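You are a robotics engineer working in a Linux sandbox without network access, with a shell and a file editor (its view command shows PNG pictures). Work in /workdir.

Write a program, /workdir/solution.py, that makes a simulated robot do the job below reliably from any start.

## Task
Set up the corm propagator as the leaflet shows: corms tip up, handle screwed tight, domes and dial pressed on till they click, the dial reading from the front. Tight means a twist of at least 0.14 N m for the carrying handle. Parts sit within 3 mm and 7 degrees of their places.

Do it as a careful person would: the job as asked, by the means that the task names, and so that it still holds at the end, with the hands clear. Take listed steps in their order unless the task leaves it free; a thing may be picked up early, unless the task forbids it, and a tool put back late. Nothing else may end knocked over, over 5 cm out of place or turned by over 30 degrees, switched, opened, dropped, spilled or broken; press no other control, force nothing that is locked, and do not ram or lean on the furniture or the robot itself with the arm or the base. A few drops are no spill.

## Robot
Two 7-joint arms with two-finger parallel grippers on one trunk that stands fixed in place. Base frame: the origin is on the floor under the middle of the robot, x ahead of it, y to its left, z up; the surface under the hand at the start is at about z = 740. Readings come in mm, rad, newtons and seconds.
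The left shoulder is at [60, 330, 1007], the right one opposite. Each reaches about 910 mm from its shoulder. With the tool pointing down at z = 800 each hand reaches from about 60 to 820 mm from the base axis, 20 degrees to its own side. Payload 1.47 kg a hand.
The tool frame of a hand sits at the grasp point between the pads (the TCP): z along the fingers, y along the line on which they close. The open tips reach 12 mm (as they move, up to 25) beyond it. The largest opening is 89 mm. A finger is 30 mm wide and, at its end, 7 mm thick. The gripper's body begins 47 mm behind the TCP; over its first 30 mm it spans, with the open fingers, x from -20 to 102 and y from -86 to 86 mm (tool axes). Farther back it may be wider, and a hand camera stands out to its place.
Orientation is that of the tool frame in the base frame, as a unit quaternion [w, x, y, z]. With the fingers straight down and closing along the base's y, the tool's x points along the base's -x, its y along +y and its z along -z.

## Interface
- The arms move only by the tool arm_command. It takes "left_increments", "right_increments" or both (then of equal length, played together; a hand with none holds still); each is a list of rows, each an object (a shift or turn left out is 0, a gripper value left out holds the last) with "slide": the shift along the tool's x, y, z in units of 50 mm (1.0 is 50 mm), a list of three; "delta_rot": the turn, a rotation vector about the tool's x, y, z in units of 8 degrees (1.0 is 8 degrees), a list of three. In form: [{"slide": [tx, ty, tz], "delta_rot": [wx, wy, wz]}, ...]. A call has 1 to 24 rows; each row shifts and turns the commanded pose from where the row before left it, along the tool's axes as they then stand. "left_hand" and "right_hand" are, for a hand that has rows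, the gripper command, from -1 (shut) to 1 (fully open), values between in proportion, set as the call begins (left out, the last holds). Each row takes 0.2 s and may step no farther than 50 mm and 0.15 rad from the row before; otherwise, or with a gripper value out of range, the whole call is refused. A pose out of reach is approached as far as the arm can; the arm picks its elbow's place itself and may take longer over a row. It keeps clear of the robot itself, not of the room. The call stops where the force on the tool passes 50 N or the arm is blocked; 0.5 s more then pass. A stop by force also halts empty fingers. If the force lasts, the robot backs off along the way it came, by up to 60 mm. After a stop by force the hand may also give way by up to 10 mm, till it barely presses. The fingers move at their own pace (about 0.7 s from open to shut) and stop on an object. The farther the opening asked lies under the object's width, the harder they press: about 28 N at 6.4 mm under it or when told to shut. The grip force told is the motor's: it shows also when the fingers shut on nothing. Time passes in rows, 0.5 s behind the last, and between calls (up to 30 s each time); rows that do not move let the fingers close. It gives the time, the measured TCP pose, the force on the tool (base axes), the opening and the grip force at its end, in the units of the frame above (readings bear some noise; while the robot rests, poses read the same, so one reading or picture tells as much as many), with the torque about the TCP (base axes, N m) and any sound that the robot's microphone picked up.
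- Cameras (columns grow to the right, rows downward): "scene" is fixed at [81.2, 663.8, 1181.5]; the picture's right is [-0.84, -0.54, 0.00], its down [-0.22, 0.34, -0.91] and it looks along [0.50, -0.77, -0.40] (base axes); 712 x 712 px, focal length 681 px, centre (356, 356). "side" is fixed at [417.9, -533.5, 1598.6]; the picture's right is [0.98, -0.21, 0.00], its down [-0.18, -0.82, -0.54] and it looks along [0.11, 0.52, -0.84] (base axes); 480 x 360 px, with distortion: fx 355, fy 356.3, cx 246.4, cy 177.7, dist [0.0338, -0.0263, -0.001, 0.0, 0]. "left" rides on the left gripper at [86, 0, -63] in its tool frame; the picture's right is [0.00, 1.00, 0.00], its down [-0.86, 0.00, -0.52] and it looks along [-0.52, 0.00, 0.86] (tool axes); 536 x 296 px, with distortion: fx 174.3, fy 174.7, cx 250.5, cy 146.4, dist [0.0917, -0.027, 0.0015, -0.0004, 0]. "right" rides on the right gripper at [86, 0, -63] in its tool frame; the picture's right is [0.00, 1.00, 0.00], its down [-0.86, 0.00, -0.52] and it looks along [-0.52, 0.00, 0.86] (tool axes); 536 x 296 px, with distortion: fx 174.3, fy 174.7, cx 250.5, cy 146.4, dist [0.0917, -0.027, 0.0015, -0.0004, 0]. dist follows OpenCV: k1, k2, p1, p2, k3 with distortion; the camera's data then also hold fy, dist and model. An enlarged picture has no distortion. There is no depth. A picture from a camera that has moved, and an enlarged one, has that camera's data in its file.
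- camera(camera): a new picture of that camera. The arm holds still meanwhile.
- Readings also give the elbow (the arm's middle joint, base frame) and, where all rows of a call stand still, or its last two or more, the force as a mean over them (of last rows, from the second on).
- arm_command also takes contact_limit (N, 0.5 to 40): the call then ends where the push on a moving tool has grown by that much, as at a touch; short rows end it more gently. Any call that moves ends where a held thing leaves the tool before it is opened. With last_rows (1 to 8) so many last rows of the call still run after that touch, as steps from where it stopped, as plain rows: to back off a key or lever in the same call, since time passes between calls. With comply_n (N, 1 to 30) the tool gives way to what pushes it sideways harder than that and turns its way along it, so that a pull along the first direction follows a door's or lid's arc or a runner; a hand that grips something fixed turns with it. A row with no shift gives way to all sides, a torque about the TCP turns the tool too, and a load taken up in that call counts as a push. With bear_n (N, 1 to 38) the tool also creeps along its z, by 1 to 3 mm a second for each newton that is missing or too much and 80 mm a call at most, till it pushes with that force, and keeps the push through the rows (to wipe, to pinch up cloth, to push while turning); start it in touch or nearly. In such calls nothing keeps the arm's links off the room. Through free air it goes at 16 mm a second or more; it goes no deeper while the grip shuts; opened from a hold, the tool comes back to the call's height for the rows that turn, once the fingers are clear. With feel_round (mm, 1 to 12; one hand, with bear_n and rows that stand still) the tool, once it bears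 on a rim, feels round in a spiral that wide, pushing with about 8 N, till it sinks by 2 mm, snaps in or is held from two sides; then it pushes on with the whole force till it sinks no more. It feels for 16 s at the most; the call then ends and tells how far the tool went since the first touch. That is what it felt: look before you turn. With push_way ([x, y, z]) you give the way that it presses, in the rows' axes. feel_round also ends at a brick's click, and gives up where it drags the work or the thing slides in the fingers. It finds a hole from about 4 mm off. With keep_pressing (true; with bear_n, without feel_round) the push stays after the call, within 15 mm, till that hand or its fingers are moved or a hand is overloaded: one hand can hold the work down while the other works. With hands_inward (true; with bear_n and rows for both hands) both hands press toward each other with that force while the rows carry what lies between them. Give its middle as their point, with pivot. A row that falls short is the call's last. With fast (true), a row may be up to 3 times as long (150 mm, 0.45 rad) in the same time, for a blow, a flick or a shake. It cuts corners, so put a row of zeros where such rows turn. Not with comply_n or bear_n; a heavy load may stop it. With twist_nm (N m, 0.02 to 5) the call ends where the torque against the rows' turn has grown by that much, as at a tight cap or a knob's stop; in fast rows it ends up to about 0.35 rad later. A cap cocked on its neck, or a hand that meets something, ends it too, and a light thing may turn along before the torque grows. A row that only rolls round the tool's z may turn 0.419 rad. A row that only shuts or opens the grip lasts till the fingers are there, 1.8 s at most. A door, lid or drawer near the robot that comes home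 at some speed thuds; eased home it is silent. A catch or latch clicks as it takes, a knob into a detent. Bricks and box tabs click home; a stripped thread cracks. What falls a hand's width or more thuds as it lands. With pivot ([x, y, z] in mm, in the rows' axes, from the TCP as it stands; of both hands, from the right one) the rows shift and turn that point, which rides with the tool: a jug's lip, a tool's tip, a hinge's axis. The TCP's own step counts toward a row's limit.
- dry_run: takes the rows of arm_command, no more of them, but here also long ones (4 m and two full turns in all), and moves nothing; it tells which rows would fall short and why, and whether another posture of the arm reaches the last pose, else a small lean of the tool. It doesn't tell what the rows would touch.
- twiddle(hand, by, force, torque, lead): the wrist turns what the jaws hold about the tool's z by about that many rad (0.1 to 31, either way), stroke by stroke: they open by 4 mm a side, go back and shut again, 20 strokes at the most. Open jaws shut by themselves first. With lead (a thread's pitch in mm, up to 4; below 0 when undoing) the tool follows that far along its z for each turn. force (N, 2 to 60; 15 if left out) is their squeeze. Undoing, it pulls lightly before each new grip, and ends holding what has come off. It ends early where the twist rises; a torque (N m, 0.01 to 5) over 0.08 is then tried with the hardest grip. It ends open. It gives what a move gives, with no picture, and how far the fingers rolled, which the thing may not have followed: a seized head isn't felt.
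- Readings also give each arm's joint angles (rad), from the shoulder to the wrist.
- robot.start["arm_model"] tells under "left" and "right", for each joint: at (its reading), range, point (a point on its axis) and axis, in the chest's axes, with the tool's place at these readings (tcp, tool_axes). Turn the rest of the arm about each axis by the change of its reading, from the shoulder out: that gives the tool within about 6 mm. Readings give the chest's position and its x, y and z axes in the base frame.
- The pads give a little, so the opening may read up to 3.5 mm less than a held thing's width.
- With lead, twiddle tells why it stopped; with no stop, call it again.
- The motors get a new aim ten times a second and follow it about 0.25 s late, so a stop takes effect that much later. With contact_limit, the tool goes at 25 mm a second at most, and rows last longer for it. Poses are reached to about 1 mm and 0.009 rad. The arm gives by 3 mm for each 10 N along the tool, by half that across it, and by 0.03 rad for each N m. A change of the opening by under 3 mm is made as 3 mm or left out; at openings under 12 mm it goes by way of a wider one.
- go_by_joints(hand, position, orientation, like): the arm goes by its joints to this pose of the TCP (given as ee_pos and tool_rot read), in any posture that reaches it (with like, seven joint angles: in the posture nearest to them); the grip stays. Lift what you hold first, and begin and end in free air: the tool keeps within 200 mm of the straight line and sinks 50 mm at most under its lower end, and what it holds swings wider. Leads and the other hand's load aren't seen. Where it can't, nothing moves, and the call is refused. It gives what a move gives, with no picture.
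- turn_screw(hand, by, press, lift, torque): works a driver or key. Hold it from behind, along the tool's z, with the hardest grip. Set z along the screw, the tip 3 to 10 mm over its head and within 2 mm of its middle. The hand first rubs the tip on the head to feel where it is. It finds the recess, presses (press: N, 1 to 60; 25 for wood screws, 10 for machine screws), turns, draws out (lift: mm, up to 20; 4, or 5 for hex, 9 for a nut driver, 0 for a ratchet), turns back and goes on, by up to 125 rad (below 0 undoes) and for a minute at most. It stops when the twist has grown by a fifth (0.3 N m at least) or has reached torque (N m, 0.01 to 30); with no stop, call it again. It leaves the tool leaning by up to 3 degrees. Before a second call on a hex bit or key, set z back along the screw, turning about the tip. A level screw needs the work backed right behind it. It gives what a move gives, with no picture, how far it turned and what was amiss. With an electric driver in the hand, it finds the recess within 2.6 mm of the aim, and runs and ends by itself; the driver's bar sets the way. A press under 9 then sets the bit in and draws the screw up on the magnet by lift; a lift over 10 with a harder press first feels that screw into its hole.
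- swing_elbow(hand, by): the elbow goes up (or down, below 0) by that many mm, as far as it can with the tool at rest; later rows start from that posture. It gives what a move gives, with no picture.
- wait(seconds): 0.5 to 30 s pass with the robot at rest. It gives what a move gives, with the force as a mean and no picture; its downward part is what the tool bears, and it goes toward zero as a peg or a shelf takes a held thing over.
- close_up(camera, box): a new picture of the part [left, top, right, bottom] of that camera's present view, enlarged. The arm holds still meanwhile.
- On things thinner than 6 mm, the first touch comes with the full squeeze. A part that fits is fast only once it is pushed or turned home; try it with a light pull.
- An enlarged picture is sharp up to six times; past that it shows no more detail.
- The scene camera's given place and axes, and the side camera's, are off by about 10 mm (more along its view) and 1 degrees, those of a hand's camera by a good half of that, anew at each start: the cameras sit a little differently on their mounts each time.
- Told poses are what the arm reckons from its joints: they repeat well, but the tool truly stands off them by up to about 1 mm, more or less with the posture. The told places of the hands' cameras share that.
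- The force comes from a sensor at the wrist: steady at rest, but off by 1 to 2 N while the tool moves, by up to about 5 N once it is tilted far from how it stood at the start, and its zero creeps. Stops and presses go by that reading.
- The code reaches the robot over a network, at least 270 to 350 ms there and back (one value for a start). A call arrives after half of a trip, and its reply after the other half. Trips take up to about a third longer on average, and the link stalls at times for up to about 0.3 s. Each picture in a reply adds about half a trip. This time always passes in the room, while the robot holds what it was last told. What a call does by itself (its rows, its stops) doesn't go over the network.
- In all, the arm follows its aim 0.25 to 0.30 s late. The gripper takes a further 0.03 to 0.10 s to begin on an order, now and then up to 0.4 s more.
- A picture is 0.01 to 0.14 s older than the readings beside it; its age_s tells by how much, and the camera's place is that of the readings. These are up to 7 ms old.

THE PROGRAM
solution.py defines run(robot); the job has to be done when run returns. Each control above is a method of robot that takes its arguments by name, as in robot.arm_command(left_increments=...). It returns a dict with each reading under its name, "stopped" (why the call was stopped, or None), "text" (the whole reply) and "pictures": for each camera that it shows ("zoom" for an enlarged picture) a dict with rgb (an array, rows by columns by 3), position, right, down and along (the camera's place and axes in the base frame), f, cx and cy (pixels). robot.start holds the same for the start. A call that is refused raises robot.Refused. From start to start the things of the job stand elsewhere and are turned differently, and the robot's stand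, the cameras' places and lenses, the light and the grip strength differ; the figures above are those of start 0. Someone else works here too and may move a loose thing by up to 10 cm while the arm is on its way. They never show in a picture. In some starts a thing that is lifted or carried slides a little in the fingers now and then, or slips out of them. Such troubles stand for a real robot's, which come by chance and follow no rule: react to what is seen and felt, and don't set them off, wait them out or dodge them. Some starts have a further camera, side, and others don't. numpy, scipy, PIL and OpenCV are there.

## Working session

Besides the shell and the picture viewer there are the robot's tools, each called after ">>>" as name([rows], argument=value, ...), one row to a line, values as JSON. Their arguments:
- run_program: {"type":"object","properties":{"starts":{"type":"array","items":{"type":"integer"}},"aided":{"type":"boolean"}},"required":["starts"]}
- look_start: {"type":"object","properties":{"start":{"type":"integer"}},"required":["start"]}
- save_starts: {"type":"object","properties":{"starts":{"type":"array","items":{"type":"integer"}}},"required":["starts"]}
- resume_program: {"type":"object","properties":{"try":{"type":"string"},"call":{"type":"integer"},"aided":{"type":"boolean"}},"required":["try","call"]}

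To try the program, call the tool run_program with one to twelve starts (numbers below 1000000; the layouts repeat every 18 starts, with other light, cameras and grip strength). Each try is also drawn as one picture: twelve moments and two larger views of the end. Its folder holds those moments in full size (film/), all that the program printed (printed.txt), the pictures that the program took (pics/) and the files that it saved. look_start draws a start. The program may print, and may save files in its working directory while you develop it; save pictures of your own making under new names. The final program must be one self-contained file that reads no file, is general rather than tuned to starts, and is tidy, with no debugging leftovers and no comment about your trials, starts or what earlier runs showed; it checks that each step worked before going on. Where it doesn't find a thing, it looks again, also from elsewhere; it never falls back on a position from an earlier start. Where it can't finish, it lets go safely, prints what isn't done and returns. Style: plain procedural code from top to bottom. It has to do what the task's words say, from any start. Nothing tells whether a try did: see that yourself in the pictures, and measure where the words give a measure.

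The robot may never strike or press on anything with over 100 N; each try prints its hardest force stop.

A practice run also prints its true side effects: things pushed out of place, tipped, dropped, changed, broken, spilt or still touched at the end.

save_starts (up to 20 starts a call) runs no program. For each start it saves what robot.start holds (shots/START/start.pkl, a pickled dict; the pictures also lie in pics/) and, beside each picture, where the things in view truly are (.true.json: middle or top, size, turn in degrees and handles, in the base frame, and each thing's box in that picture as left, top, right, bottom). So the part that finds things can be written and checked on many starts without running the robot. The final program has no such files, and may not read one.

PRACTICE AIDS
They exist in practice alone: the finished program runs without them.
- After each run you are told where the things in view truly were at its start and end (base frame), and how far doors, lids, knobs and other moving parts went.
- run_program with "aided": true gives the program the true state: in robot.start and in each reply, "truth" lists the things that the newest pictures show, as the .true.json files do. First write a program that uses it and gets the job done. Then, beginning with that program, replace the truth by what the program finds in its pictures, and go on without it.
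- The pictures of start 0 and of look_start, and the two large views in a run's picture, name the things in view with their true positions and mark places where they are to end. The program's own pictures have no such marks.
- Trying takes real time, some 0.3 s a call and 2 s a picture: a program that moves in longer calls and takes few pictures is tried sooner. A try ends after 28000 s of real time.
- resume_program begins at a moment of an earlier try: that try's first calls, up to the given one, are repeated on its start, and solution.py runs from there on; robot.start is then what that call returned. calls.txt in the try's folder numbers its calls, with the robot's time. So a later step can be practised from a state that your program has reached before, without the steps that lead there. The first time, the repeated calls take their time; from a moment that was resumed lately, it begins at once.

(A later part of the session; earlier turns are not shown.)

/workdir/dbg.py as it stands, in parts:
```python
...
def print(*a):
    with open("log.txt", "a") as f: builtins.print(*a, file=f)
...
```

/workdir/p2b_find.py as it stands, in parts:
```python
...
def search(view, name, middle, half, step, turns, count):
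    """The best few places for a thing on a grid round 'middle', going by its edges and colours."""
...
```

```bash
cd /workdir && cat p7_parts.py p8_run.py dbg.py dev.py
```

```text
# ---------------------------------------------------------------- taking and fitting a part
# How high over its seat a part's foot meets the mouth of the seat, and under what height it is surely inside.
MOUTHS = {"handle": (12, 8.5), "dial": (6, 3.5), "cup": (11, 5.5), "corm": (8, 4), "dome": (6, 3.5), "label": (16, 8)}
# Where to try a seat, one after the other: along the pads and across them.
TRIES = [(0, 0), (0, 0), (1.2, 0), (-1.2, 0), (0, 1), (0, -1), (2.5, 0), (-2.5, 0), (4, 0), (-4, 0)]


def extent(part, margin):
    """Points round a part, to aim a picture by."""
    top = max(column[2] for column in COLUMNS[part["kind"]])
    return ball(to_world(part, top / 2 * UP), max(top, 45) + margin)


def holding(hand):
    arm = ARMS[hand]
    return bool(arm.get("held")) and abs(arm["gap"] - GRIPS[arm["held"]["kind"]][1]) < 2.5


def turn_between(part, goal):
    """The turn that a keyed part needs to stand like the goal."""
    angle = yaw_of(goal["R"]) - yaw_of(part["R"])
    return {"dial": wrap(angle), "label": wrap(2 * angle) / 2}.get(part["kind"], 0)


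def see_part(hand, part, others):
    """A loose part as a close look shows it, or None if it isn't there."""
    view, spread = look(hand, extent(part, 35)), (3, 3, 0.1, 0, 0, 8 * (part["kind"] == "label"))
    for stand in (STANDS.get(part["kind"], []), []):
        fits = [fit(dict(part, p=p, parts=stand), [view], spread, (4, 2.5, 1.5, 0.8), others)
                for p in part["p"] + np.r_[disc(0, 4, 4), [(0, 0, 0)]]]
        seen = dict(max(fits, key=lambda one: one["match"]), parts=[])
        score = search(view, part["name"], seen["p"], (0, 0), 2, [seen["R"]], 1)[0]["score"]
        show("hover", view, [dict(seen, parts=stand)], others); print("hover", part["name"], "%.2f" % score, fmt(seen), "moved", (seen["p"] - part["p"]).round(1), true(seen))  #dbg
        if seen["match"] > 0.62 and score > 0.6 * LEAST_SCORE[part["kind"]]:
            return read_dial(view, seen) if part["kind"] == "dial" else seen
    return None


def pick(hand, part, yaw, tilt):
    """Takes up a loose part, if a close look finds it where it was seen."""
    arm, kind = ARMS[hand], part["kind"]
    others = [other for other in loose() + seated() if other is not part]
    use(hand)
    if not travel(hand, grip_point(part, yaw, tilt) + 40 * UP, yaw, tilt, GRIPS[kind][2]):
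        return False
    seen = see_part(hand, part, others)
    if not seen:
        return False
    yaw = arm["yaw"] + turn_between(part, seen)
    p = grip_point(seen, yaw, tilt)
    move(hand, p + 32 * UP, yaw)
    settle(hand, p + 32 * UP)
    if move(hand, p, step=4, contact_limit=4)["stopped"]:
        st(hand, "bumped")  #dbg
        rise(hand, 40)
        return False
    move(hand, gap=0)
    st(hand, "shut")  #dbg
    arm["held"] = dict(relative(arm, seen), origin=(seen, yaw))
    arm["held"]["p"][1] = 0
    if kind == "label":
        arm["held"]["R"] = arm["R"].T @ turn(np.degrees(np.arctan2(-arm["R"][0, 1], arm["R"][1, 1])))
    if not holding(hand):
        let_go(hand)
        return False
    STATE["loose"] = {tray: [other for other in parts if other is not part] for tray, parts in STATE["loose"].items()}
    rise(hand, 30, step=8)
    return True


def let_go(hand):
    kind = ARMS[hand].pop("held")["kind"]
    move(hand, gap=GRIPS[kind][2])
    rise(hand, 40, step=10)


def carry(hand, p, yaw):
    """Brings the foot of the held part to p, and tells whether the part is still in the fingers."""
    arm = ARMS[hand]
    travel(hand, p - orient(yaw, arm["tilt"]) @ arm["held"]["p"], yaw, arm["tilt"])
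    return holding(hand)


def lower(hand, goal, height, limit):
    """Lowers the held part to that height over the goal, or till it meets something. Tells its height then."""
    arm = ARMS[hand]
    move(hand, arm["aim"] + (goal["p"][2] + height - carried(hand)["p"][2]) * UP, step=1.3, contact_limit=limit)
    st(hand, "lower %s" % (carried(hand)["p"] - goal["p"]).round(1))  #dbg
    return carried(hand)["p"][2] - goal["p"][2]


def put_back(hand):
    """Sets the held part down where it was taken from."""
    origin, yaw = ARMS[hand]["held"]["origin"]
    if holding(hand) and carry(hand, origin["p"] + 30 * UP, yaw):
        settle(hand, ARMS[hand]["p"] + origin["p"] + 24 * UP - carried(hand)["p"])
        lower(hand, origin, -4, 4)
    let_go(hand)


def see_seat(hand, seat):
    """Where the seat is now, by a close look from over it. Notes how far the held part has slid down."""
    arm, goal = ARMS[hand], placed(STATE["base"], seat)
    view = look(hand, np.r_[extent(carried(hand), 12), ball(goal["p"], 55)])
    part = carried(hand)
    fits = [fit(dict(part, p=part["p"] - slide * UP), [view], (0.2, 0.2, 2, 0, 0, 0), (2, 1.2, 0.8), seated())
            for slide in (0, 3, 6, 9)]
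    slid = max(fits, key=lambda one: one["match"] - 0.02 * abs(part["p"][2] - one["p"][2]))
    print("carried", fmt(slid), "slid %.1f" % (part["p"][2] - slid["p"][2]), true(part))  #dbg
    if slid["match"] > 0.7 and slid["count"] > 20 and slid["p"][2] < part["p"][2] - 1.2:
        arm["held"]["p"] = to_local(arm, np.r_[part["p"][:2], slid["p"][2]])
    cups = [cup for cup in seated() if cup["kind"] == "cup" and np.linalg.norm((cup["p"] - goal["p"])[:2]) < 10]
    holder = cups[0] if cups else dict(STATE["base"], parts=[])
    others = [other for other in seated() if not cups or np.linalg.norm((other["p"] - holder["p"])) > 1]
    near = fit(holder, [view], (1, 1, 0.2, 0, 0, 0), (2, 1.2, 0.8), others + [carried(hand)] + [STATE["base"]] * len(cups))
    print("near", fmt(near), "off", (near["p"] - holder["p"]).round(1), true(near)); show("seat", view, [slid, near])  #dbg
    goal["p"] += (near["p"] - holder["p"]) * (near["match"] > 0.5)
    goal["p"][2] = TABLE + seat["p"][2]
    return goal


def screw_in(hand, goal):
    """Starts the handle on its thread, and tells whether a light pull finds it caught."""
    arm = ARMS[hand]
    move(hand, yaw=arm["yaw"] - 300, bear_n=4, twist_nm=0.1)
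    st(hand, "rolled %s" % (carried(hand)["p"] - goal["p"]).round(1))  #dbg
    caught = move(hand, arm["aim"] + 5 * UP, step=1, contact_limit=3)["stopped"]
    st(hand, "pulled")  #dbg
    return bool(caught) and holding(hand)


def tighten(hand):
    for _ in range(4):
        reply = note(STATE["robot"].twiddle(hand=hand, by=12, force=15, torque=0.22, lead=1.5))
        take_aim_from_reading(hand)
        st(hand, "twiddle")  #dbg
        if reply["stopped"]:
            return "rose to the torque" in reply["stopped"]
    return False


def push_home(hand, goal):
    """Lowers the held part into its seat and tells whether it went home."""
    kind = goal["kind"]
    mouth, inside = MOUTHS[kind]
    settle(hand, ARMS[hand]["p"] + goal["p"] + (mouth + 4) * UP - carried(hand)["p"])
    height = lower(hand, goal, -4, 3)
    if height > 1.5 and kind != "handle":
        height = lower(hand, goal, -5, 7)
    if height > inside or not holding(hand):
        return False
    if kind == "handle":
        return screw_in(hand, goal)
    if kind in ("dial", "dome") and "snap" not in STATE["reply"]["text"]:
        lower(hand, goal, -14, 26)
        return "snap" in STATE["reply"]["text"]
    return True


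def insert(hand, seat, yaw):
    """Carries the held part to its seat and fits it there; where it meets the rim, it lifts and tries anew."""
    arm, kind = ARMS[hand], seat["kind"]
    hover = (45 if kind == "dome" else MOUTHS[kind][0] + 15) * UP
    for along, across in TRIES:
        for _ in range(3):
            spot = to_world(STATE["base"], seat["p"])
            if not carry(hand, spot + hover, yaw):
                return False
            if see_base(hand, spot):
                break
            find_base(hand)
        else:
            return False
        goal = see_seat(hand, seat)
        goal["p"] += turn(arm["yaw"]) @ (along, across, 0)
        move(hand, yaw=arm["yaw"] + turn_between(carried(hand), goal))
        move(hand, arm["aim"] + goal["p"] + hover - carried(hand)["p"])
        home = push_home(hand, goal)
        move(hand, arm["p"])
        if home:
            return True
        print("RETRY", seat["name"], along, across)  #dbg
        rise(hand, goal["p"][2] + hover[2] - carried(hand)["p"][2], step=5)
    return False


def in_seat(hand, seat):
    """Looks whether a part sits as it should."""
    goal = placed(STATE["base"], seat)
    view = look(hand, extent(goal, 25))
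    others = seated() + [STATE["base"]]
    part = fit(goal, [view], (2, 2, 1, 2, 2, 2 * (seat["kind"] == "label")), (3, 2, 1.2, 0.8), others)
    twist = wrap(yaw_of(read_dial(view, part)["R"]) - yaw_of(goal["R"])) if seat["kind"] == "dial" else 0
    show("done", view, [part], others); print("DONE", seat["name"], fmt(part), "off", (part["p"] - goal["p"]).round(1), "twist %.1f" % twist, true(part))  #dbg
    return part["match"] > 0.5 and np.linalg.norm(part["p"] - goal["p"]) < 3 and abs(twist) < 5


def fit_part(name, spot):
    seat = {"name": name, "kind": name.split()[-1], "p": np.array(spot, float), "R": np.eye(3)}
    tray = next(tray for tray in KIT if name in KIT[tray])
    print("=====", name, spot, STATE["reply"]["time_s"])  #dbg
    for viewpoint in VIEWPOINTS[:1] + VIEWPOINTS * 2:
        survey(tray, viewpoint)
        choice = plan([part for part in loose() if part["name"] == name and not part.get("unseen")], placed(STATE["base"], seat))
        if not choice:
            continue
        part, hand, tilt, yaw, goal_yaw = choice
        if not pick(hand, part, yaw, tilt):
            continue
        if not insert(hand, seat, goal_yaw):
            if not holding(hand):  #dbg
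                print("LOST", name, ARMS[hand]["p"], STATE["reply"]["text"][-300:])  #dbg
                show("lost", look(hand, ball(np.r_[ARMS[hand]["p"][:2], 760], 300)), [])  #dbg
                print([t for t in (DBG["truth"]["things"] if isinstance(DBG["truth"], dict) else DBG["truth"] or []) if t.get("tilt", 0) > 3])  #dbg
            put_back(hand)
            continue
        if name == "handle" and not tighten(hand):
            raise RuntimeError("the handle isn't tight")
        let_go(hand)
        if name == "handle":
            STATE["seated"].append(seat)
            return find_base(hand)
        ok = in_seat(hand, seat)
        STATE["seated"].append(seat)
        return
    print("SKIPPED", name)


# ---------------------------------------------------------------- the job
def set_base():
    for _ in range(6):
        if drag_base():
            return
    raise RuntimeError("the base couldn't be set straight")


def steps():
    """The leaflet's parts and their seats in order, back row first."""
    rings, slots = RINGS[::-1], SLOTS[::-1]
    return ([("handle", PLATE * UP), ("dial", DIAL_RING)] + [("cup", ring) for ring in rings]
            + [("dark corm" if ring[0] < 0 else "pale corm", ring + 25 * UP) for ring in rings]
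            + [("dome", ring + 30 * UP) for ring in rings]
            + [("black label" if slot[0] < 0 else "white label", slot) for slot in slots])


def run(robot):
    if RESUME:  #dbg
        restore(robot, RESUME)  #dbg
    else:  #dbg
        begin(robot)
        for hand in ARMS:
            park(hand)
        for name, hand in NEAR_HAND.items():
            use(hand)
            calibrate(hand)
            find_tray(name)
        for name in ("purple tray", "brown tray"):
            survey(name, VIEWPOINTS[0])
        set_base()
    for name, spot in steps()[len(STATE["seated"]):]:
        checkpoint(str(len(STATE["seated"])))  #dbg
        fit_part(name, spot)
        if name == "handle":
            set_base()
    for hand in ARMS:
        park(hand)


import pickle, time
DBG = {"n": 0}
import builtins
def print(*a):
    with open("log.txt", "a") as f: builtins.print(*a, file=f)
def trace(r):
    press = [l for l in r["text"].split("\n") if "hardest press" in l or "heard" in l]
    with open("trace.txt", "a") as f:
        builtins.print(r["time_s"], *[(h, r[h + "_ee_pos"], r[h + "_elbow"], r[h + "_joint angles"]) for h in ("left", "right")], press, file=f)
def overlay(view, things, k=1.5, others=None):
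    im = cv2.resize(np.ascontiguousarray(view["rgb"][..., ::-1]), None, fx=k, fy=k, interpolation=cv2.INTER_CUBIC)
    for t in things:
        E = visible_edges(view, t, others if others is not None else [])
        for u in (project(view, E[:, :3]) if len(E) else []):
            cv2.circle(im, (int(((u[0] + .5) * k - .5) * 16), int(((u[1] + .5) * k - .5) * 16)), 16, (0, 0, 255), -1, cv2.LINE_AA, 4)
    return np.ascontiguousarray(im[::-1, ::-1])
def show(tag, view, things, others=None):
    DBG["n"] += 1
    im = overlay(view, things, others=others)
    cv2.putText(im, f"{DBG['n']} {tag} " + " ".join(f"{t.get('match', 0):.2f}" for t in things[:4]), (4, 18), 0, 0.6, (255, 255, 0), 2)
    cv2.imwrite(f"d{DBG['n']:03d}_{tag}.jpg", im, [1, 88])
    v = dict(view, rgb=cv2.imencode(".png", view["rgb"])[1])
    pickle.dump((v, things, others), open(f"d{DBG['n']:03d}_{tag}.pkl", "wb"))
def unshow(path):
    v, things, others = pickle.load(open(path, "rb"))
    v["rgb"] = cv2.imdecode(v["rgb"], 1)
    return v, things, others
def fmt(t):
    return f"{t['kind']} {np.round(t['p'], 2).tolist()} yaw {yaw_of(t['R']):.2f} lean {lean_of(t['R']):.2f} match {t.get('match', 0):.2f}/{t.get('count', 0)}"
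def st(h, tag=""):
    a = ARMS[h]; r = STATE["reply"]
    extra = [l for l in r["text"].split("\n") if not any(k in l for k in ("_ee_pos", "_tool_rot", "_ft_force", "_torque", "_finger_gap", "_gripper_force", "_joint a", "_elbow", "chest", "time_s", "mean force", "allow a turn"))]
    print("  ", tag, r["time_s"], a["p"].round(1).tolist(), "e", (a["p"] - a["aim"]).round(1).tolist(), "yaw %.1f" % a["yaw"], "F", a["force"].round(1).tolist(), "T", r[h + "_torque"], "gap", a["gap"], r[h + "_gripper_force"], "j3,7", a["joints"][2], a["joints"][6], (r["stopped"] or "")[:90], [e[:150] for e in extra if not e.startswith(("stops so far", "stopped in row"))])
def checkpoint(tag, **more):
    pickle.dump((ARMS, {k: v for k, v in STATE.items() if k not in ("robot", "reply")}, more), open(f"cp_{tag}.pkl", "wb")); print("CHECKPOINT", tag, STATE["reply"]["time_s"])
def restore(robot, path):
    import glob
    arms, state, more = pickle.load(open(glob.glob("/workdir/runs/" + path)[0], "rb"))
    for h in ARMS: ARMS[h].update(arms[h])
    STATE.update(state); STATE["robot"] = robot
    note(robot.wait(seconds=0.5))
    return more
def true(thing):
    T = DBG.get("truth")
    if not T: return ""
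    if isinstance(T, dict): T = T["things"]
    T = [t for t in T if t["name"].split()[-1] == thing["kind"]]
    if not T: return ""
    mid = thing["p"] + thing["R"][:, 2] * {"cup": 18, "corm": 17, "dome": 26, "label": 25, "dial": 8.6, "handle": 57.4}.get(thing["kind"], 0)
    t = min(T, key=lambda t: np.linalg.norm(np.array(t["centre"]) - mid))
    return "TRUE-EST %s yaw %s tilt %s" % ((np.array(t["centre"]) - mid).round(1).tolist(), t.get("yaw"), t.get("tilt"))
import sys; sys.path.insert(0,"/workdir")
import glob,sys,pickle
exec(open('/workdir/p1_shapes.py').read()+open('/workdir/p2_fit.py').read()+open('/workdir/p2b_find.py').read()+open('/workdir/dbg.py').read())
from mont import mont
def views(run,tag): return [unshow(f)[0] for f in sorted(glob.glob(f'/workdir/runs/{run:03d}_*/d*_{tag}.pkl'))]
def T(kind,x,y,z=744,yaw=0): return {"kind":kind,"p":np.array([x,y,z],float),"R":turn(yaw)}
def tile(ims,cols,out='/workdir/v/s.png',scale=None):
    h,w=ims[0].shape[:2]; scale=scale or min(1,1600/cols/w)
    ims=[cv2.resize(i,(int(w*scale),int(h*scale)),interpolation=cv2.INTER_AREA) for i in ims]
    while len(ims)%cols: ims.append(ims[0]*0)
    cv2.imwrite(out,np.vstack([np.hstack(ims[i:i+cols]) for i in range(0,len(ims),cols)]))
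def rims(t,vs,circles,reach=1.0,others=(),self_hide=True):
    """fit (z,r) of circles + xy + per-view shift"""
    from scipy.optimize import least_squares
    C=np.array([c[:2] for c in circles],float); xy=t["p"][:2].copy(); sh=np.zeros((len(vs),3))
    for rch in (reach,reach,0.7,0.5):
        obs=[]
        for vi,v in enumerate(vs):
            for ci,c in enumerate(circles):
                o=np.r_[xy,t["p"][2]]+sh[vi]
                E=circle(o+C[ci,0]*UP,C[ci,1],c[2],90)
                a=np.arange(90)*2*np.pi/90
                toward=unit((v["p"]-o)[:2])@np.array([np.cos(a),np.sin(a)])
                k=in_picture(v,project(v,E[:,:3]))&~hidden(v,E[:,:3],v["hands"]+list(others),0.5)
                if c[3]=='near': k&=toward>0.15
                if c[3]=='far': k&=toward<-0.15
                if not k.any(): continue
                f,n,w,s=find_edges(v,E[k],rch); obs.append((vi,ci,a[k],f,n,w,s))
        def res(x):
            c=x[:C.size].reshape(-1,2); q=x[C.size:C.size+2]; s3=x[C.size+2:].reshape(-1,3); out=[s3.ravel()/0.3*0.6]
            for vi,ci,a,f,n,w,s in obs:
                P=np.r_[q,t["p"][2]]+s3[vi]+np.c_[c[ci,1]*np.cos(a),c[ci,1]*np.sin(a),c[ci,0]+0*a]
                out.append(((project(vs[vi],P)-f)*n).sum(1)/s*np.sqrt(w))
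            return np.concatenate(out)
        r=least_squares(res,np.r_[C.ravel(),xy,sh.ravel()],loss='cauchy',f_scale=0.15); x=r.x
        C=x[:C.size].reshape(-1,2); xy=x[C.size:C.size+2]; sh=x[C.size+2:].reshape(-1,3)
    print(t["kind"],xy.round(2),'shifts',sh.round(2).tolist())
    for ci,c in enumerate(circles): print('   ',c,'->',C[ci].round(2),'w %.2f'%np.mean(np.concatenate([o[5] for o in obs if o[1]==ci])))
    ims=[]
    for vi,v in enumerate(vs):
        k=2;im=cv2.resize(np.ascontiguousarray(v["rgb"][...,::-1]),None,fx=k,fy=k,interpolation=cv2.INTER_CUBIC)
        for o in obs:
            if o[0]!=vi: continue
            a=o[2][::2];c=C[o[1]]
            for u in project(v,np.r_[xy,t["p"][2]]+sh[vi]+np.c_[c[1]*np.cos(a),c[1]*np.sin(a),c[0]+0*a]):
                cv2.circle(im,(int(((u[0]+.5)*k-.5)*16),int(((u[1]+.5)*k-.5)*16)),14,(0,0,255),-1,cv2.LINE_AA,4)
        ims.append(im[::-1,::-1][:,240:-240])
    return ims
def plan(view,z,x0,x1,y0,y1,k=1.0):
    xs=np.arange(x1,x0,-1/k); ys=np.arange(y1,y0,-1/k)
    P=np.stack(np.broadcast_arrays(xs[:,None],ys[None],z),-1)
    uv=project(view,P).astype(np.float32)
    im=cv2.remap(np.ascontiguousarray(view['rgb'][...,::-1]),uv[...,0],uv[...,1],cv2.INTER_CUBIC)
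    for x in range(int(np.ceil(x0/50)*50),int(x1),50):
        r=int(round((x1-x)*k)); cv2.line(im,(0,r),(8,r),(0,255,255)); cv2.putText(im,str(x),(8,r+4),0,.35,(0,255,255))
    for y in range(int(np.ceil(y0/50)*50),int(y1),50):
        c=int(round((y1-y)*k)); cv2.line(im,(c,0),(c,8),(0,255,255)); cv2.putText(im,str(y),(c-12,18),0,.35,(0,255,255))
    return im
def load(run,s,n): return unshow(glob.glob(f'/workdir/runs/{run:03d}_start{s}/d{n:03d}_*.pkl')[0])[0]
def goodbad(view, t, others, k=2, reach=0.8):
    im = cv2.resize(np.ascontiguousarray(view["rgb"][..., ::-1]), None, fx=k, fy=k, interpolation=cv2.INTER_CUBIC)
    E = visible_edges(view, t, others or [])
    f,n,w,s = find_edges(view,E,reach); uv=project(view,E[:,:3])
    g = w*(np.abs(((uv-f)*n).sum(1)/s) < np.maximum(.5,.8/s))
    for u,x in zip(uv,g):
        cv2.circle(im, (int(((u[0] + .5) * k - .5) * 16), int(((u[1] + .5) * k - .5) * 16)), 22, (255*x, 0, 255*(1-x)), -1, cv2.LINE_AA, 4)
    return np.ascontiguousarray(im[::-1, ::-1])
def shot(run,s,n): return unshow(glob.glob(f'/workdir/runs/{run:03d}_start{s}/d{n:03d}_*.pkl')[0])
from builtins import print
```

View /workdir/start0/pics/000_scene.png

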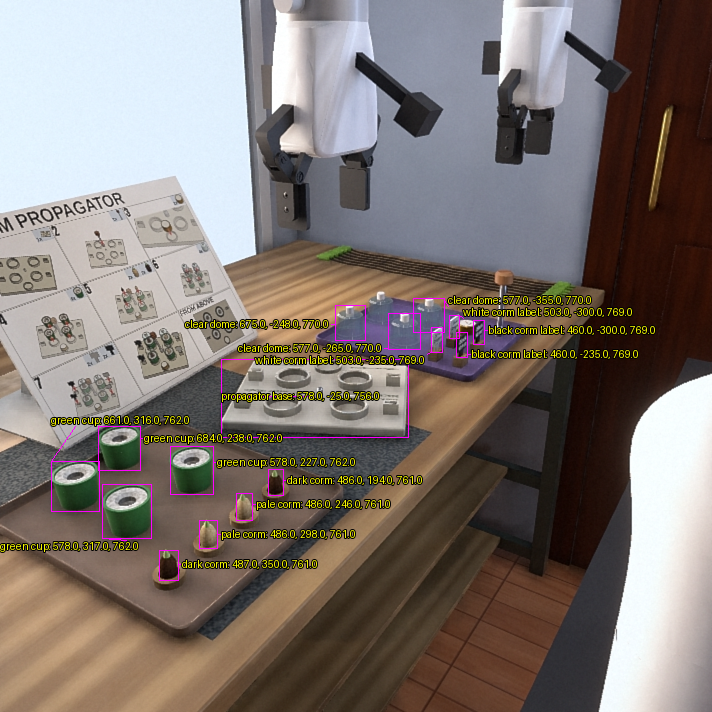

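```bash
cd /workdir && ls runs | tail -30 && ls runs/028_start27 | grep -v pkl | tail -30 && cat pr.sh cp.py
```

```text
021_start9
022_start10
022_start22
023_start10
024_start10
025_start18
025_start19
025_start20
025_start22
025_start23
025_start31
026_start23
027_start18
027_start19
027_start20
027_start21
027_start22
027_start23
028_start24
028_start25
028_start26
028_start27
028_start28
028_start29
028_start30
028_start32
028_start33
028_start34
028_start35
028_start36
d096_base.jpg
d097_seat.jpg
d098_done.jpg
d099_survey.jpg
d100_hover.jpg
d101_base.jpg
d102_seat.jpg
d103_done.jpg
d104_survey.jpg
d105_hover.jpg
d106_base.jpg
d107_seat.jpg
d108_done.jpg
d109_survey.jpg
d110_hover.jpg
d111_base.jpg
d112_seat.jpg
d113_done.jpg
d114_survey.jpg
d115_hover.jpg
d116_base.jpg
d117_seat.jpg
d118_done.jpg
film
film.png
log.txt
pics
printed.txt
solution.py
trace.txt
grep -v -E "   travel|CHECKPOINT" runs/$1/log.txt | sed -e 's/j3,7.*stopped in row \([0-9]*\) ([a-z]* hand): \(.\{20\}\)[^[]*/ STOP\1 \2 /' -e 's/ T \[[^]]*\]//' -e 's/j3,7 [-0-9.]* [-0-9.]*//' -e 's/e \[0.0, 0.0, 0.0\]//' -e 's/np.float64//g' | cut -c1-180
import sys,re
run,tag=sys.argv[1:3]
t=[float(l.split()[-1]) for l in open(f'runs/{run}/log.txt') if l.startswith(f'CHECKPOINT {tag} ')][0]
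print([l.split()[0] for l in open(f'runs/{run}/calls.txt') if l[0].isdigit() and float(l.split()[1])<=t+0.05][-1])
```

```bash
cd /workdir && for d in runs/027_* runs/028_*; do echo $d $(grep -E "^purple tray" $d/log.txt | head -1 | awk '{print $4,$5,$8,"edge",$NF}') $(grep -E "^brown tray" $d/log.txt | head -1 | awk '{print $4,$5,$8}') $(grep "base from" $d/log.txt | sed -n '1p' ) $(grep "^plan" $d/log.txt | awk '{printf "%s ", $3}'); done; cat runs/028_start27/printed.txt | tail -20
```

```text
runs/027_start18 [562.54, -309.02, 0.07 edge 361.3985466898187 [563.98, 268.89, -0.27 base from [577.7 -24.7 27.6] to [500. 1. -90.] 31 26.9 18.7 23.5 23.5 22.5 21.5 16.4 26.2 25.8 27.0 25.3 27.3 27.5 27.2 22.3 24.7 24.6 24.6 24.4
runs/027_start19 [513.32, -210.3, 0.35 edge 313.57306347170845 [513.9, 367.92, 0.01 base from [543.7 86.3 82.1] to [500. 47.7 -90. ] 36 26.9 18.9 23.5 22.6 22.6 20.0 18.7 26.3 25.3 27.1 24.8 27.3 27.4 27.4 27.2 24.5 24.3 24.4 24.3
runs/027_start20 [562.34, -261.12, 0.28 edge 364.74665250742976 [541.88, 321.88, -3.08 base from [602.7 17.5 -92. ] to [500. 0.9 -90. ] 10 26.9 19.0 23.5 22.6 21.7 20.3 26.3 25.2 27.0 24.7 27.3 27.4 27.2 27.2 24.7 24.5 24.5 24.4
runs/027_start21 [611.4, -359.41, 0.33 edge 410.6999136591701 [604.99, 227.36, 8.21 base from [ 627.2 -71.7 -262.4] to [516.7 -49.4 -90. ] 41 26.9 17.8 21.2 22.5 21.7 20.4 26.2 25.8 27.1 25.2 27.3 27.1 27.2 27.2 24.8 24.7 24.7 24.5
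runs/027_start22 [663.04, -311.04, 0.16 edge 498.684078447037 [662.84, 262.36, 3.35 base from [739.7 -28.7 -90.1] to [604.7 -3. -90. ] 13 26.8 18.8 10.1 21.4 20.4 18.4 20.5 18.6 24.4 27.0 24.7 25.9 21.0 27.2 22.4 24.8 9.5 24.7 23.2
runs/027_start23 [663.1, -160.25, -0.01 edge 463.0778837215877 [663.63, 418.17, 0.23 base from [676.3 135.4 -83.7] to [569.1 97.8 -90. ] 11 21.2 18.3 23.6 22.7 20.4 16.0 26.4 25.4 27.2 24.9 22.4 16.7 27.4 22.3 24.5 24.5 24.4 20.4
runs/028_start24 [563.26, -311.07, 0.16 edge 364.9100569674294 [564.97, 269.07, -0.12 base from [585.7 -14.7 -74.7] to [500. 0.9 -90. ] 14 26.9 19.7 23.5 22.6 21.9 20.2 26.2 25.5 26.9 24.8 27.3 27.4 27.5 25.7 22.9 24.6 22.8 24.4 24.4
runs/028_start25 [513.02, -211.41, -0.02 edge 313.96968945141555 [498.96, 354.44, 0.26 base from [555.5 86.7 -93.4] to [500. 46.6 -90. ] 7 26.9 18.4 23.5 22.6 21.7 16.8 26.3 25.2 27.1 24.8 27.3 27.4 27.4 27.2 24.1 22.5 24.0 24.3
runs/028_start26 [563.57, -210.38, 0.13 edge 363.2800462647046 [564.26, 367.9, 0.03 base from [574.6 94.9 -86.9] to [500. 47.6 -90. ] 9 26.9 -50 -50 -50 26.9 -50 -50 -50 -50 19.4 26.9 26.8 26.1 25.4 25.3 25.1 26.7 26.7 26.6 26.6 26.7 26.7 27.4 27.3 27.4 27.3 27.3 27.3 27.1 27.3 27.3 27.5 27.4 27.4 27.4 27.4 27.4 -50 -50 -50 -50 -50 -50 24.2 23.1 23.2 23.3 23.2 23.9 23.1 23.2 23.2 23.1 22.7 25.5 25.5
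runs/028_start27 [563.69, -261.78, -0.07 edge 365.54934444806975 [545.66, 307.77, 0.60 base from [608.1 26.1 -76.3] to [ 5.e+02 2.e-01 -9.e+01] 14 26.9 19.9 23.5 22.6 21.7 20.4 26.2 25.1 27.1 25.6 -50 -50 -50 -50 -50 -50 -50 -50 27.3 27.4 27.2 27.2 22.9 24.5 22.8 24.3
runs/028_start28 [613.41, -259.69, 0.09 edge 413.2234364786511 [606.02, 312.61, -3.98 base from [629.8 9.5 87.4] to [ 5.192e+02 3.000e-01 -9.000e+01] 43 26.9 19.4 23.6 22.6 22.0 20.2 26.3 25.2 27.1 24.7 27.3 27.4 27.2 27.1 22.9 23.4 22.8 24.4
runs/028_start29 [663.03, -259.94, 0.31 edge 467.3607345757838 [662.82, 318.24, 0.04 base from [721.9 34.9 -82.4] to [ 5.734e+02 1.000e-01 -9.000e+01] 14 26.9 18.5 14.5 17.3 22.6 20.8 18.4 23.7 25.2 27.1 24.7 27.4 22.4 22.4 22.3 22.9 15.1 22.8 24.6
runs/028_start30 [612.92, -211.76, -0.07 edge 413.76070657733 [610.51, 371.7, 5.53 base from [656.2 65.7 -93. ] to [519.8 46.2 -90. ] 13 26.9 18.6 23.5 22.6 21.7 20.2 26.3 25.3 27.1 24.7 27.3 25.1 27.5 27.0 22.9 22.6 22.7 24.4
runs/028_start32 [560.26, -309.56, 0.37 edge 363.4786641555117 [557.51, 272.26, 4.96 base from [618.6 -28.9 79.5] to [ 5.e+02 4.e-01 -9.e+01] 41 26.9 19.5 23.5 22.3 21.9 15.5 26.3 25.6 27.1 24.6 27.3 27.5 27.3 27.2 22.9 24.6 22.8 24.4
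runs/028_start33 [611.79, -310.29, 0.11 edge 413.5412182225504 [615.27, 265.31, 4.98 base from [645.9 -34.5 -93.2] to [519.5 -4.3 -90. ] 12 26.9 19.0 -50 -50 -50 -50 -50 -50 -50 -50 23.5 22.6 24.2 21.1 26.3 25.2 27.1 24.5 27.3 27.5 27.3 27.2 22.9 23.8 22.8 24.4 24.4
runs/028_start34 [564.32, -310.69, 0.24 edge 365.7934766971191 [563.22, 255.55, 0.13 base from [612.9 -25.2 -87.8] to [500. -2.7 -90. ] 11 26.9 21.6 23.5 22.5 21.9 20.4 26.3 25.8 27.1 24.6 27.3 27.4 27.4 22.3 22.9 24.6 22.8 24.4
runs/028_start35 [562.01, -209.15, 0.08 edge 360.8367219966369 [549.04, 359.2, 4.71 base from [ 577. 69.3 -176.6] to [500. 48.9 -90. ] 24 26.9 19.3 23.5 22.6 21.7 19.3 26.3 25.2 27.1 24.8 27.3 27.4 27.4 27.2 24.2 22.5 22.8 24.4
runs/028_start36 [561.6, -309.01, 0.18 edge 362.22145989697526 [563.27, 270.36, -0.07 base from [578. -24.8 27.6] to [500. 1. -90.] 31 26.9 19.2 23.5 22.6 21.6 16.4 26.2 25.4 27.0 24.7 27.3 27.4 26.7 22.3 22.9 24.6 22.8 24.4
```

```bash
cd /workdir && grep -n -B14 -A3 "^LOST" runs/028_start27/log.txt | cut -c1-330 | head -40; grep -n -B8 -A1 "^LOST" runs/028_start33/log.txt | cut -c1-330 | head -40
```

```text
234-near cup [481.05, -42.7, 754.99] yaw -87.47 lean 0.00 match 0.98/131 off [0.2 0.6 0.1] TRUE-EST [-0.1, -0.3, 1.0] yaw -7.0 tilt 0
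235-   lower [-0.1 -0.2 -0.5] 750.8 [480.8, -43.1, 817.9] e [0.0, 0.0, 0.0] yaw 22.1 F [0.8, 0.4, -0.3] T [-0.09, 0.1, 0.03] gap 16.1 21.8 j3,7 -0.276 -2.145 stopped in row 13 (left hand): the force on the tool changed by as much as was asked; the  []
236-DONE pale corm corm [481.83, -42.91, 780.11] yaw -87.46 lean 0.86 match 1.00/34 off [1.  0.4 0.2] twist 0.0 TRUE-EST [-0.0, -0.3, 0.9] yaw -97.0 tilt 0
237-CHECKPOINT 9 755.9
238-===== dark corm [-45. -42.  41.] 755.9
239-   swing [ 0.4 -1.   0.1] 761.5 [441.1, 273.9, 995.1] e [0.0, 0.0, 0.0] yaw 17.4 F [0.9, 0.6, -0.9] T [-0.09, 0.09, 0.02] gap 27.6 0.0 j3,7 -0.414 -2.384  []
240-   travel 763.7 [439.8, 276.0, 994.8] e [-0.9, 1.1, -0.3] yaw 17.4 F [0.9, 0.5, -0.9] T [-0.06, 0.1, 0.02] gap 88.8 0.0 j3,7 -0.415 -2.388  []
241-plan corm 25.6 (array([465., 387., 744.]), ('left', 0, np.float64(430.0), np.float64(-17.46610776080952)))
242-   travel 767.3 [465.4, 389.0, 994.9] e [0.0, 1.6, -0.2] yaw 70.0 F [0.8, 0.5, -0.8] T [-0.08, 0.1, 0.03] gap 27.6 0.1 j3,7 -0.56 -1.941  []
243-   travel 770.0 [465.1, 387.9, 821.1] e [-0.3, 0.5, -0.4] yaw 70.0 F [0.7, 0.5, -0.8] T [-0.08, 0.1, 0.02] gap 27.6 0.0 j3,7 -0.604 -2.108  []
244-hover dark corm 0.80 corm [465.65, 387.79, 744.0] yaw 90.00 lean 0.00 match 0.99/83 moved [ 0.3  0.4 -0. ] TRUE-EST [0.3, 0.2, 0.0] yaw -89.0 tilt 0
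245-   shut 781.2 [465.4, 388.0, 781.8] e [-0.3, 0.2, 0.3] yaw 70.0 F [0.9, 0.7, -0.8] T [-0.12, 0.11, 0.03] gap 15.1 22.1 j3,7 -0.555 -2.21  []
246-   travel 784.9 [465.6, 387.5, 848.6] e [-0.1, -0.3, -0.1] yaw 70.0 F [0.7, 0.7, -0.9] T [-0.11, 0.09, 0.02] gap 15.1 22.2 j3,7 -0.59 -2.054  []
247-   travel 788.1 [476.8, 47.1, 849.7] e [0.0, 0.0, 0.0] yaw -17.4 F [1.0, 0.8, -0.8] T [-0.13, 0.13, 0.03] gap 0.0 17.7 j3,7 -0.227 -2.909 stopped in row 13 (left hand): the held thing left the tool; the commanded pose is now the []
248:LOST dark corm [476.8  47.1 849.7] w: [45.0, -338.0, 1304.0]
249-left joints allow a turn about the tool's z of: [0.175, -6.283]
250-chest position: [-0.1, 0.1, 1007.0]
251-chest axes: [[1.0, 0.0001, 0.0], [-0.0001, 1.0, 0.0], [0.0, 0.0, 1.0]]
84-   travel 274.6 [507.7, -275.9, 995.2] e [0.6, 0.5, 0.1] yaw -18.0 F [-0.1, 0.4, -0.6] T [-0.06, -0.03, -0.01] gap 88.9 0.0 j3,7 -0.283 -2.545  []
85-plan dial 19.0 (array([ 559., -368.,  744.]), ('right', 0, np.float64(-31.152626433403512), np.float64(-31.86442756580044)))
86-   travel 279.1 [558.9, -366.9, 995.3] e [0.2, 0.9, 0.2] yaw -31.2 F [-0.3, 0.2, -0.4] T [-0.03, -0.04, 0.01] gap 45.8 0.0 j3,7 -0.435 -2.698  []
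87-   travel 282.0 [559.0, -367.5, 816.9] e [0.3, 0.3, -0.0] yaw -31.2 F [-0.2, 0.0, -0.4] T [0.01, -0.02, 0.01] gap 45.8 0.0 j3,7 -0.363 -2.787  []
88-hover dial 0.87 dial [558.98, -367.64, 743.97] yaw -91.15 lean 0.00 match 0.98/134 moved [ 0.3  0.2 -0. ] 
89-   shut 295.4 [559.0, -368.2, 777.1] e [0.0, -0.6, 0.2] yaw -30.8 F [-0.1, 0.1, 0.0] T [0.01, -0.02, 0.01] gap 33.6 28.3 j3,7 -0.361 -2.847  []
90-   travel 299.2 [559.0, -367.6, 841.7] e [0.0, 0.0, -0.4] yaw -30.8 F [0.0, 0.2, -0.6] T [-0.02, 0.0, 0.01] gap 33.6 28.2 j3,7 -0.393 -2.782  []
91-   travel 302.7 [446.6, -4.4, 839.8] e [0.0, 0.0, 0.0] yaw -31.9 F [-0.5, 0.3, -0.4] T [-0.03, -0.06, 0.01] gap 0.0 22.2 j3,7 -0.124 -1.92 stopped in row 14 (right hand): the held thing left the tool; the commanded pose is now th []
92:LOST dial [446.6  -4.4 839.8] elbow: [156.0, -236.8, 1273.0]
93-right joints allow a turn about the tool's z of: [5.585, -1.222]
--
416-   swing [-0.5  0.3 -0.3] 1261.8 [507.7, -234.3, 979.7] e [0.0, 0.0, 0.0] yaw -93.4 F [0.6, 0.1, -0.2] T [0.0, 0.09, 0.01] gap 88.9 0.2 j3,7 -0.136 -1.292  []
417-   travel 1263.3 [508.5, -234.9, 979.9] e [0.3, -0.3, 0.2] yaw -93.5 F [0.7, -0.3, -0.2] T [0.05, 0.11, 0.0] gap 15.7 0.1 j3,7 -0.138 -1.295  []
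418-   travel 1265.9 [508.4, -234.3, 842.6] e [0.2, 0.3, 0.1] yaw -93.5 F [0.9, 0.1, -0.3] T [0.0, 0.13, 0.0] gap 15.7 0.0 j3,7 -0.127 -1.321  []
419-hover black label 0.82 label [509.41, -234.59, 744.01] yaw 89.82 lean 0.00 match 1.00/191 moved [1.2 0.  0. ] TRUE-EST [0.6, -0.4, -0.0] yaw -90.0 tilt 0
420-   shut 1276.2 [509.6, -234.2, 802.4] e [0.2, 0.4, -0.1] yaw -90.2 F [0.9, 0.3, 0.0] T [-0.02, 0.13, 0.0] gap 2.8 24.8 j3,7 -0.112 -1.391  []
421-   travel 1280.5 [509.0, -234.1, 941.5] e [-0.4, 0.2, 0.5] yaw -90.3 F [0.6, 0.5, -0.1] T [-0.07, 0.1, -0.01] gap 0.0 22.5 j3,7 -0.108 -1.356  []
422-   travel 1284.2 [498.4, 95.9, 940.2] e [0.1, -0.4, -0.8] yaw -91.9 F [0.3, -0.1, -0.4] T [0.02, 0.05, 0.01] gap 0.0 22.7 j3,7 0.141 -0.726  []
423-   travel 1286.3 [498.1, 96.1, 844.6] e [-0.2, -0.2, -0.4] yaw -91.9 F [0.7, 0.1, 0.0] T [0.0, 0.11, -0.01] gap 0.0 22.9 j3,7 0.101 -0.728  []
424:LOST black label [498.1  96.1 844.6] 
425-right_gripper_force: 22.9
```

```bash
cd /workdir && python3 - <<'E'
import glob,re
import numpy as np
for f in sorted(glob.glob('runs/02[5-8]_*/log.txt')):
    for l in open(f):
        if l.startswith('carried'):
            m=re.search(r'TRUE-EST \[(.*?)\] yaw (\S+) tilt (\S+)',l)
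            s=re.search(r'slid (\S+)',l); mt=re.search(r'match (\S+)/',l)
            if m:
                d=np.array(eval(m.group(1)))
                if np.linalg.norm(d)<30 and (np.linalg.norm(d[:2])>1.5 or abs(d[2])>2.2 or float(m.group(3))>1): print(f.split('/')[1],l.strip()[:200])
            elif s and (abs(float(s.group(1)))>1.8 or float(mt.group(1))<0.75): print(f.split('/')[1],l.strip()[:200])
E
```

```text
Traceback (most recent call last):
  File "<stdin>", line 11, in <module>
ValueError: could not convert string to float: '[-0.1'
```

```bash
cd /workdir && sh pr.sh 028_start26 | sed -n '/===== handle/,+42p' | cut -c1-220 | head -60
```

```text
===== handle [ 0.  0. 16.] 133.1
   swing [0.1 0.7 0.1] 135.9 [460.1, 430.7, 1020.1]  yaw 45.0 F [0.1, -0.4, -0.1] gap 88.7 0.0   []
   swing [ 0.2  0.3 -0.4] 139.5 [454.5, -197.4, 994.6]  yaw -6.8 F [0.0, 0.1, 0.4] gap 88.7 0.1   []
plan handle 26.9 (array([ 455., -285.,  744.]), ('right', 0, (340.0), (19.193239246882804)))
hover handle 0.65 handle [455.21, -284.94, 743.99] yaw 90.00 lean 0.00 match 0.93/201 moved [-0.2  0.2 -0. ] 
   shut 156.0 [456.1, -284.9, 861.4] e [0.9, 0.0, 0.2] yaw -20.0 F [0.1, 0.3, 0.6] gap 30.1 28.0   []
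see base [492.05, 47.82, 739.14] yaw -91.54 lean 0.00 match 0.99/518 moved [0.4 0.  0. ]
carried handle [490.95, 47.71, 782.98] yaw 129.15 lean 0.29 match 0.93/176 slid 0.1 
near base [491.97, 47.77, 738.93] yaw -91.54 lean 0.00 match 0.98/394 off [-0.1 -0.1 -0.2] TRUE-EST [-15.0, 0.2, 17.1] yaw -92.0 tilt 0
   lower [ 1.7  0.2 17.1] 178.1 [493.5, 47.6, 890.5]  yaw 19.3 F [0.6, 0.2, 0.7] gap 29.4 27.7  STOP3 the force on the too []
RETRY handle 0 0
see base [492.33, 47.85, 739.36] yaw -91.44 lean 0.00 match 0.98/516 moved [0.3 0.  0.2]
carried handle [490.33, 47.01, 781.05] yaw 129.15 lean 0.38 match 0.66/174 slid 1.2 
near base [492.27, 47.69, 739.26] yaw -91.44 lean 0.00 match 0.98/399 off [-0.1 -0.2 -0.1] TRUE-EST [-15.3, 0.3, 16.7] yaw -92.0 tilt 0
   lower [1.1 0.1 4.5] 195.2 [493.6, 48.0, 877.9]  yaw 19.3 F [-0.2, -0.3, 0.5] gap 29.4 27.7  STOP12 the force on the too []
   rolled [ 2.3 -0.4  4.6] 205.3 [493.8, 47.3, 878.0]  yaw -280.9 F [1.0, 0.1, 4.1] gap 29.4 27.5   []
   pulled 207.6 [493.1, 47.7, 881.6] e [-0.7, 0.4, -1.4] yaw -280.9 F [0.2, 0.1, -0.5] gap 29.4 27.8   []
RETRY handle 0 0
see base [492.11, 47.94, 739.13] yaw -91.43 lean 0.00 match 0.99/514 moved [-0.2  0.1 -0.2]
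carried handle [492.03, 47.78, 779.56] yaw 129.26 lean 0.34 match 0.66/174 slid 1.5 
near base [492.07, 47.86, 739.0] yaw -91.43 lean 0.00 match 0.98/395 off [-0.  -0.1 -0.1] TRUE-EST [-15.1, 0.1, 17.0] yaw -92.0 tilt 0
   lower [ 0.3 -0.2  4.2] 235.6 [494.2, 48.5, 877.6]  yaw 19.5 F [0.2, 0.1, 0.8] gap 29.4 27.5  STOP13 the force on the too []
   rolled [ 1.6 -0.8  4.4] 245.7 [494.4, 48.1, 877.8]  yaw -280.6 F [1.4, -0.3, 2.9] gap 29.4 27.7   []
   pulled 248.2 [494.0, 49.1, 881.5] e [-0.4, 1.0, -1.3] yaw -280.6 F [-0.2, -0.1, -0.5] gap 29.4 27.7   []
RETRY handle 1.2 0
see base [491.9, 47.92, 738.84] yaw -91.46 lean 0.00 match 0.99/515 moved [-0.2 -0.  -0.3]
carried handle [491.99, 48.9, 779.03] yaw 128.70 lean 0.34 match 0.66/174 slid 1.4 
near base [491.81, 47.87, 738.74] yaw -91.46 lean 0.00 match 0.98/392 off [-0.1 -0.  -0.1] TRUE-EST [-14.8, 0.1, 17.3] yaw -92.0 tilt 0
   lower [0.3 0.2 4.3] 274.0 [492.4, 48.0, 877.7]  yaw 18.9 F [0.5, -0.1, 0.5] gap 29.4 28.0  STOP11 the force on the too []
   rolled [ 3.5 -1.3  4.1] 284.2 [493.7, 47.3, 877.5]  yaw -281.2 F [1.2, 0.1, 4.3] gap 29.4 27.7   []
   pulled 286.5 [492.5, 47.6, 880.7] e [-1.2, 0.3, -1.8] yaw -281.2 F [0.2, 0.1, -0.5] gap 29.4 27.6   []
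RETRY handle -1.2 0
see base [492.14, 47.9, 739.21] yaw -91.51 lean 0.00 match 0.98/517 moved [ 0.2 -0.   0.4]
carried handle [490.16, 47.88, 778.53] yaw 129.04 lean 0.18 match 0.64/174 slid 1.4 
near base [492.01, 47.82, 739.07] yaw -91.51 lean 0.00 match 0.96/402 off [-0.1 -0.1 -0.1] TRUE-EST [-15.0, 0.2, 16.9] yaw -92.0 tilt 0
   lower [0.2 0.1 3.7] 313.0 [493.3, 49.0, 877.1]  yaw 19.3 F [0.1, -0.3, 0.7] gap 29.4 28.1  STOP13 the force on the too []
   rolled [ 1.9 -1.8  3.7] 323.0 [493.3, 48.9, 877.1]  yaw -280.8 F [0.3, -0.5, 4.7] gap 29.4 27.7   []
   pulled 325.3 [493.1, 48.9, 880.4] e [-0.2, 0.0, -1.7] yaw -280.8 F [0.2, 0.1, -0.2] gap 29.4 28.2   []
RETRY handle 0 1
see base [491.88, 48.08, 739.0] yaw -91.43 lean 0.00 match 0.99/511 moved [-0.3  0.2 -0.2]
carried handle [490.38, 48.43, 779.17] yaw 129.26 lean 0.76 match 0.60/174 slid 1.4 
near base [491.78, 47.93, 738.84] yaw -91.43 lean 0.00 match 0.97/398 off [-0.1 -0.1 -0.2] TRUE-EST [-14.8, 0.1, 17.2] yaw -92.0 tilt 0
   lower [ 0.1 -0.1  4. ] 352.7 [494.5, 47.4, 877.4]  yaw 19.5 F [-0.2, 0.0, 0.7] gap 29.4 27.6  STOP12 the force on the too []
```

```bash
cd /workdir && python3 - <<'E'
import glob,re
import numpy as np
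for f in sorted(glob.glob('runs/02[7-8]_*/log.txt')):
    if 'start26' in f: continue
    for l in open(f):
        if l.startswith('carried'):
            m=re.search(r'TRUE-EST \[(.*?)\] yaw (\S+) tilt (\S+)',l)
            s=re.search(r'slid ([-0-9.]+) ',l); mt=re.search(r'match (\S+)/',l)
            if m:
                d=np.array(eval(m.group(1)))
                if np.linalg.norm(d)<30 and (np.linalg.norm(d[:2])>1.5 or abs(d[2])>2.2 or float(m.group(3))>1): print(f.split('/')[1],l.strip()[:200])
            elif s and (abs(float(s.group(1)))>1.8 or float(mt.group(1))<0.75): print(f.split('/')[1],l.strip()[:200])
E
ls runs/028_start26/*seat.jpg | head -3
```

```text
028_start24 carried cup [554.39, -47.13, 782.32] yaw -171.58 lean 0.61 match 0.48/170 slid -1.1 TRUE-EST [-1.3, -0.1, 2.8] yaw 6.0 tilt 3
028_start24 carried corm [551.71, -46.54, 804.84] yaw 178.15 lean 0.62 match 0.68/41 slid -2.4 TRUE-EST [0.5, -1.3, 4.6] yaw 1.0 tilt 2
028_start25 carried label [560.61, -52.14, 782.06] yaw 90.65 lean 0.12 match 0.97/56 slid 3.9 TRUE-EST [-0.5, -0.8, -3.0] yaw -89.0 tilt 0
028_start27 carried corm [564.66, -39.42, 798.94] yaw -177.49 lean 0.09 match 0.66/45 slid 3.3 TRUE-EST [0.4, 0.4, 3.7] yaw 5.0 tilt 0
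028_start27 carried dome [477.71, 46.21, 829.45] yaw 112.23 lean 0.25 match 0.85/162 slid 2.2 TRUE-EST [-0.8, 0.0, -2.6] yaw -65.0 tilt 0
028_start28 carried corm [576.68, 45.15, 805.53] yaw -110.88 lean 0.21 match 0.97/40 slid -2.9 TRUE-EST [-1.7, -0.1, 1.4] yaw 65.0 tilt 1
028_start29 carried cup [551.32, 45.95, 780.65] yaw -16.94 lean 0.53 match 0.75/174 slid -0.6 TRUE-EST [-0.5, 0.0, 1.0] yaw 162.0 tilt 3
028_start29 carried label [643.78, -94.34, 784.35] yaw 93.81 lean 0.16 match 0.95/48 slid 1.6 TRUE-EST [0.2, 0.4, -2.9] yaw 94.0 tilt 0
028_start30 carried cup [578.4, 3.06, 778.61] yaw -169.56 lean 0.54 match 0.95/174 slid 0.3 TRUE-EST [1.6, 0.1, 0.1] yaw 16.0 tilt 1
028_start32 carried cup [474.31, 41.94, 783.05] yaw -0.23 lean 0.28 match 0.93/172 slid -0.5 TRUE-EST [-0.2, 2.3, -0.6] yaw -62.0 tilt 0
028_start33 carried corm [579.7, 39.3, 803.02] yaw -122.00 lean 0.11 match 0.98/41 slid 0.1 TRUE-EST [0.3, -0.2, 0.9] yaw 63.0 tilt 2
028_start34 carried cup [558.59, -48.52, 781.14] yaw -171.18 lean 0.21 match 0.37/170 slid -0.6 TRUE-EST [-1.6, 0.6, 3.5] yaw 6.0 tilt 4
028_start35 carried corm [560.12, 94.2, 802.07] yaw -140.62 lean 0.18 match 0.86/42 slid 0.0 TRUE-EST [-0.1, -0.1, 0.9] yaw 44.0 tilt 2
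runs/028_start26/d025_seat.jpg
runs/028_start26/d027_seat.jpg
runs/028_start26/d029_seat.jpg
```

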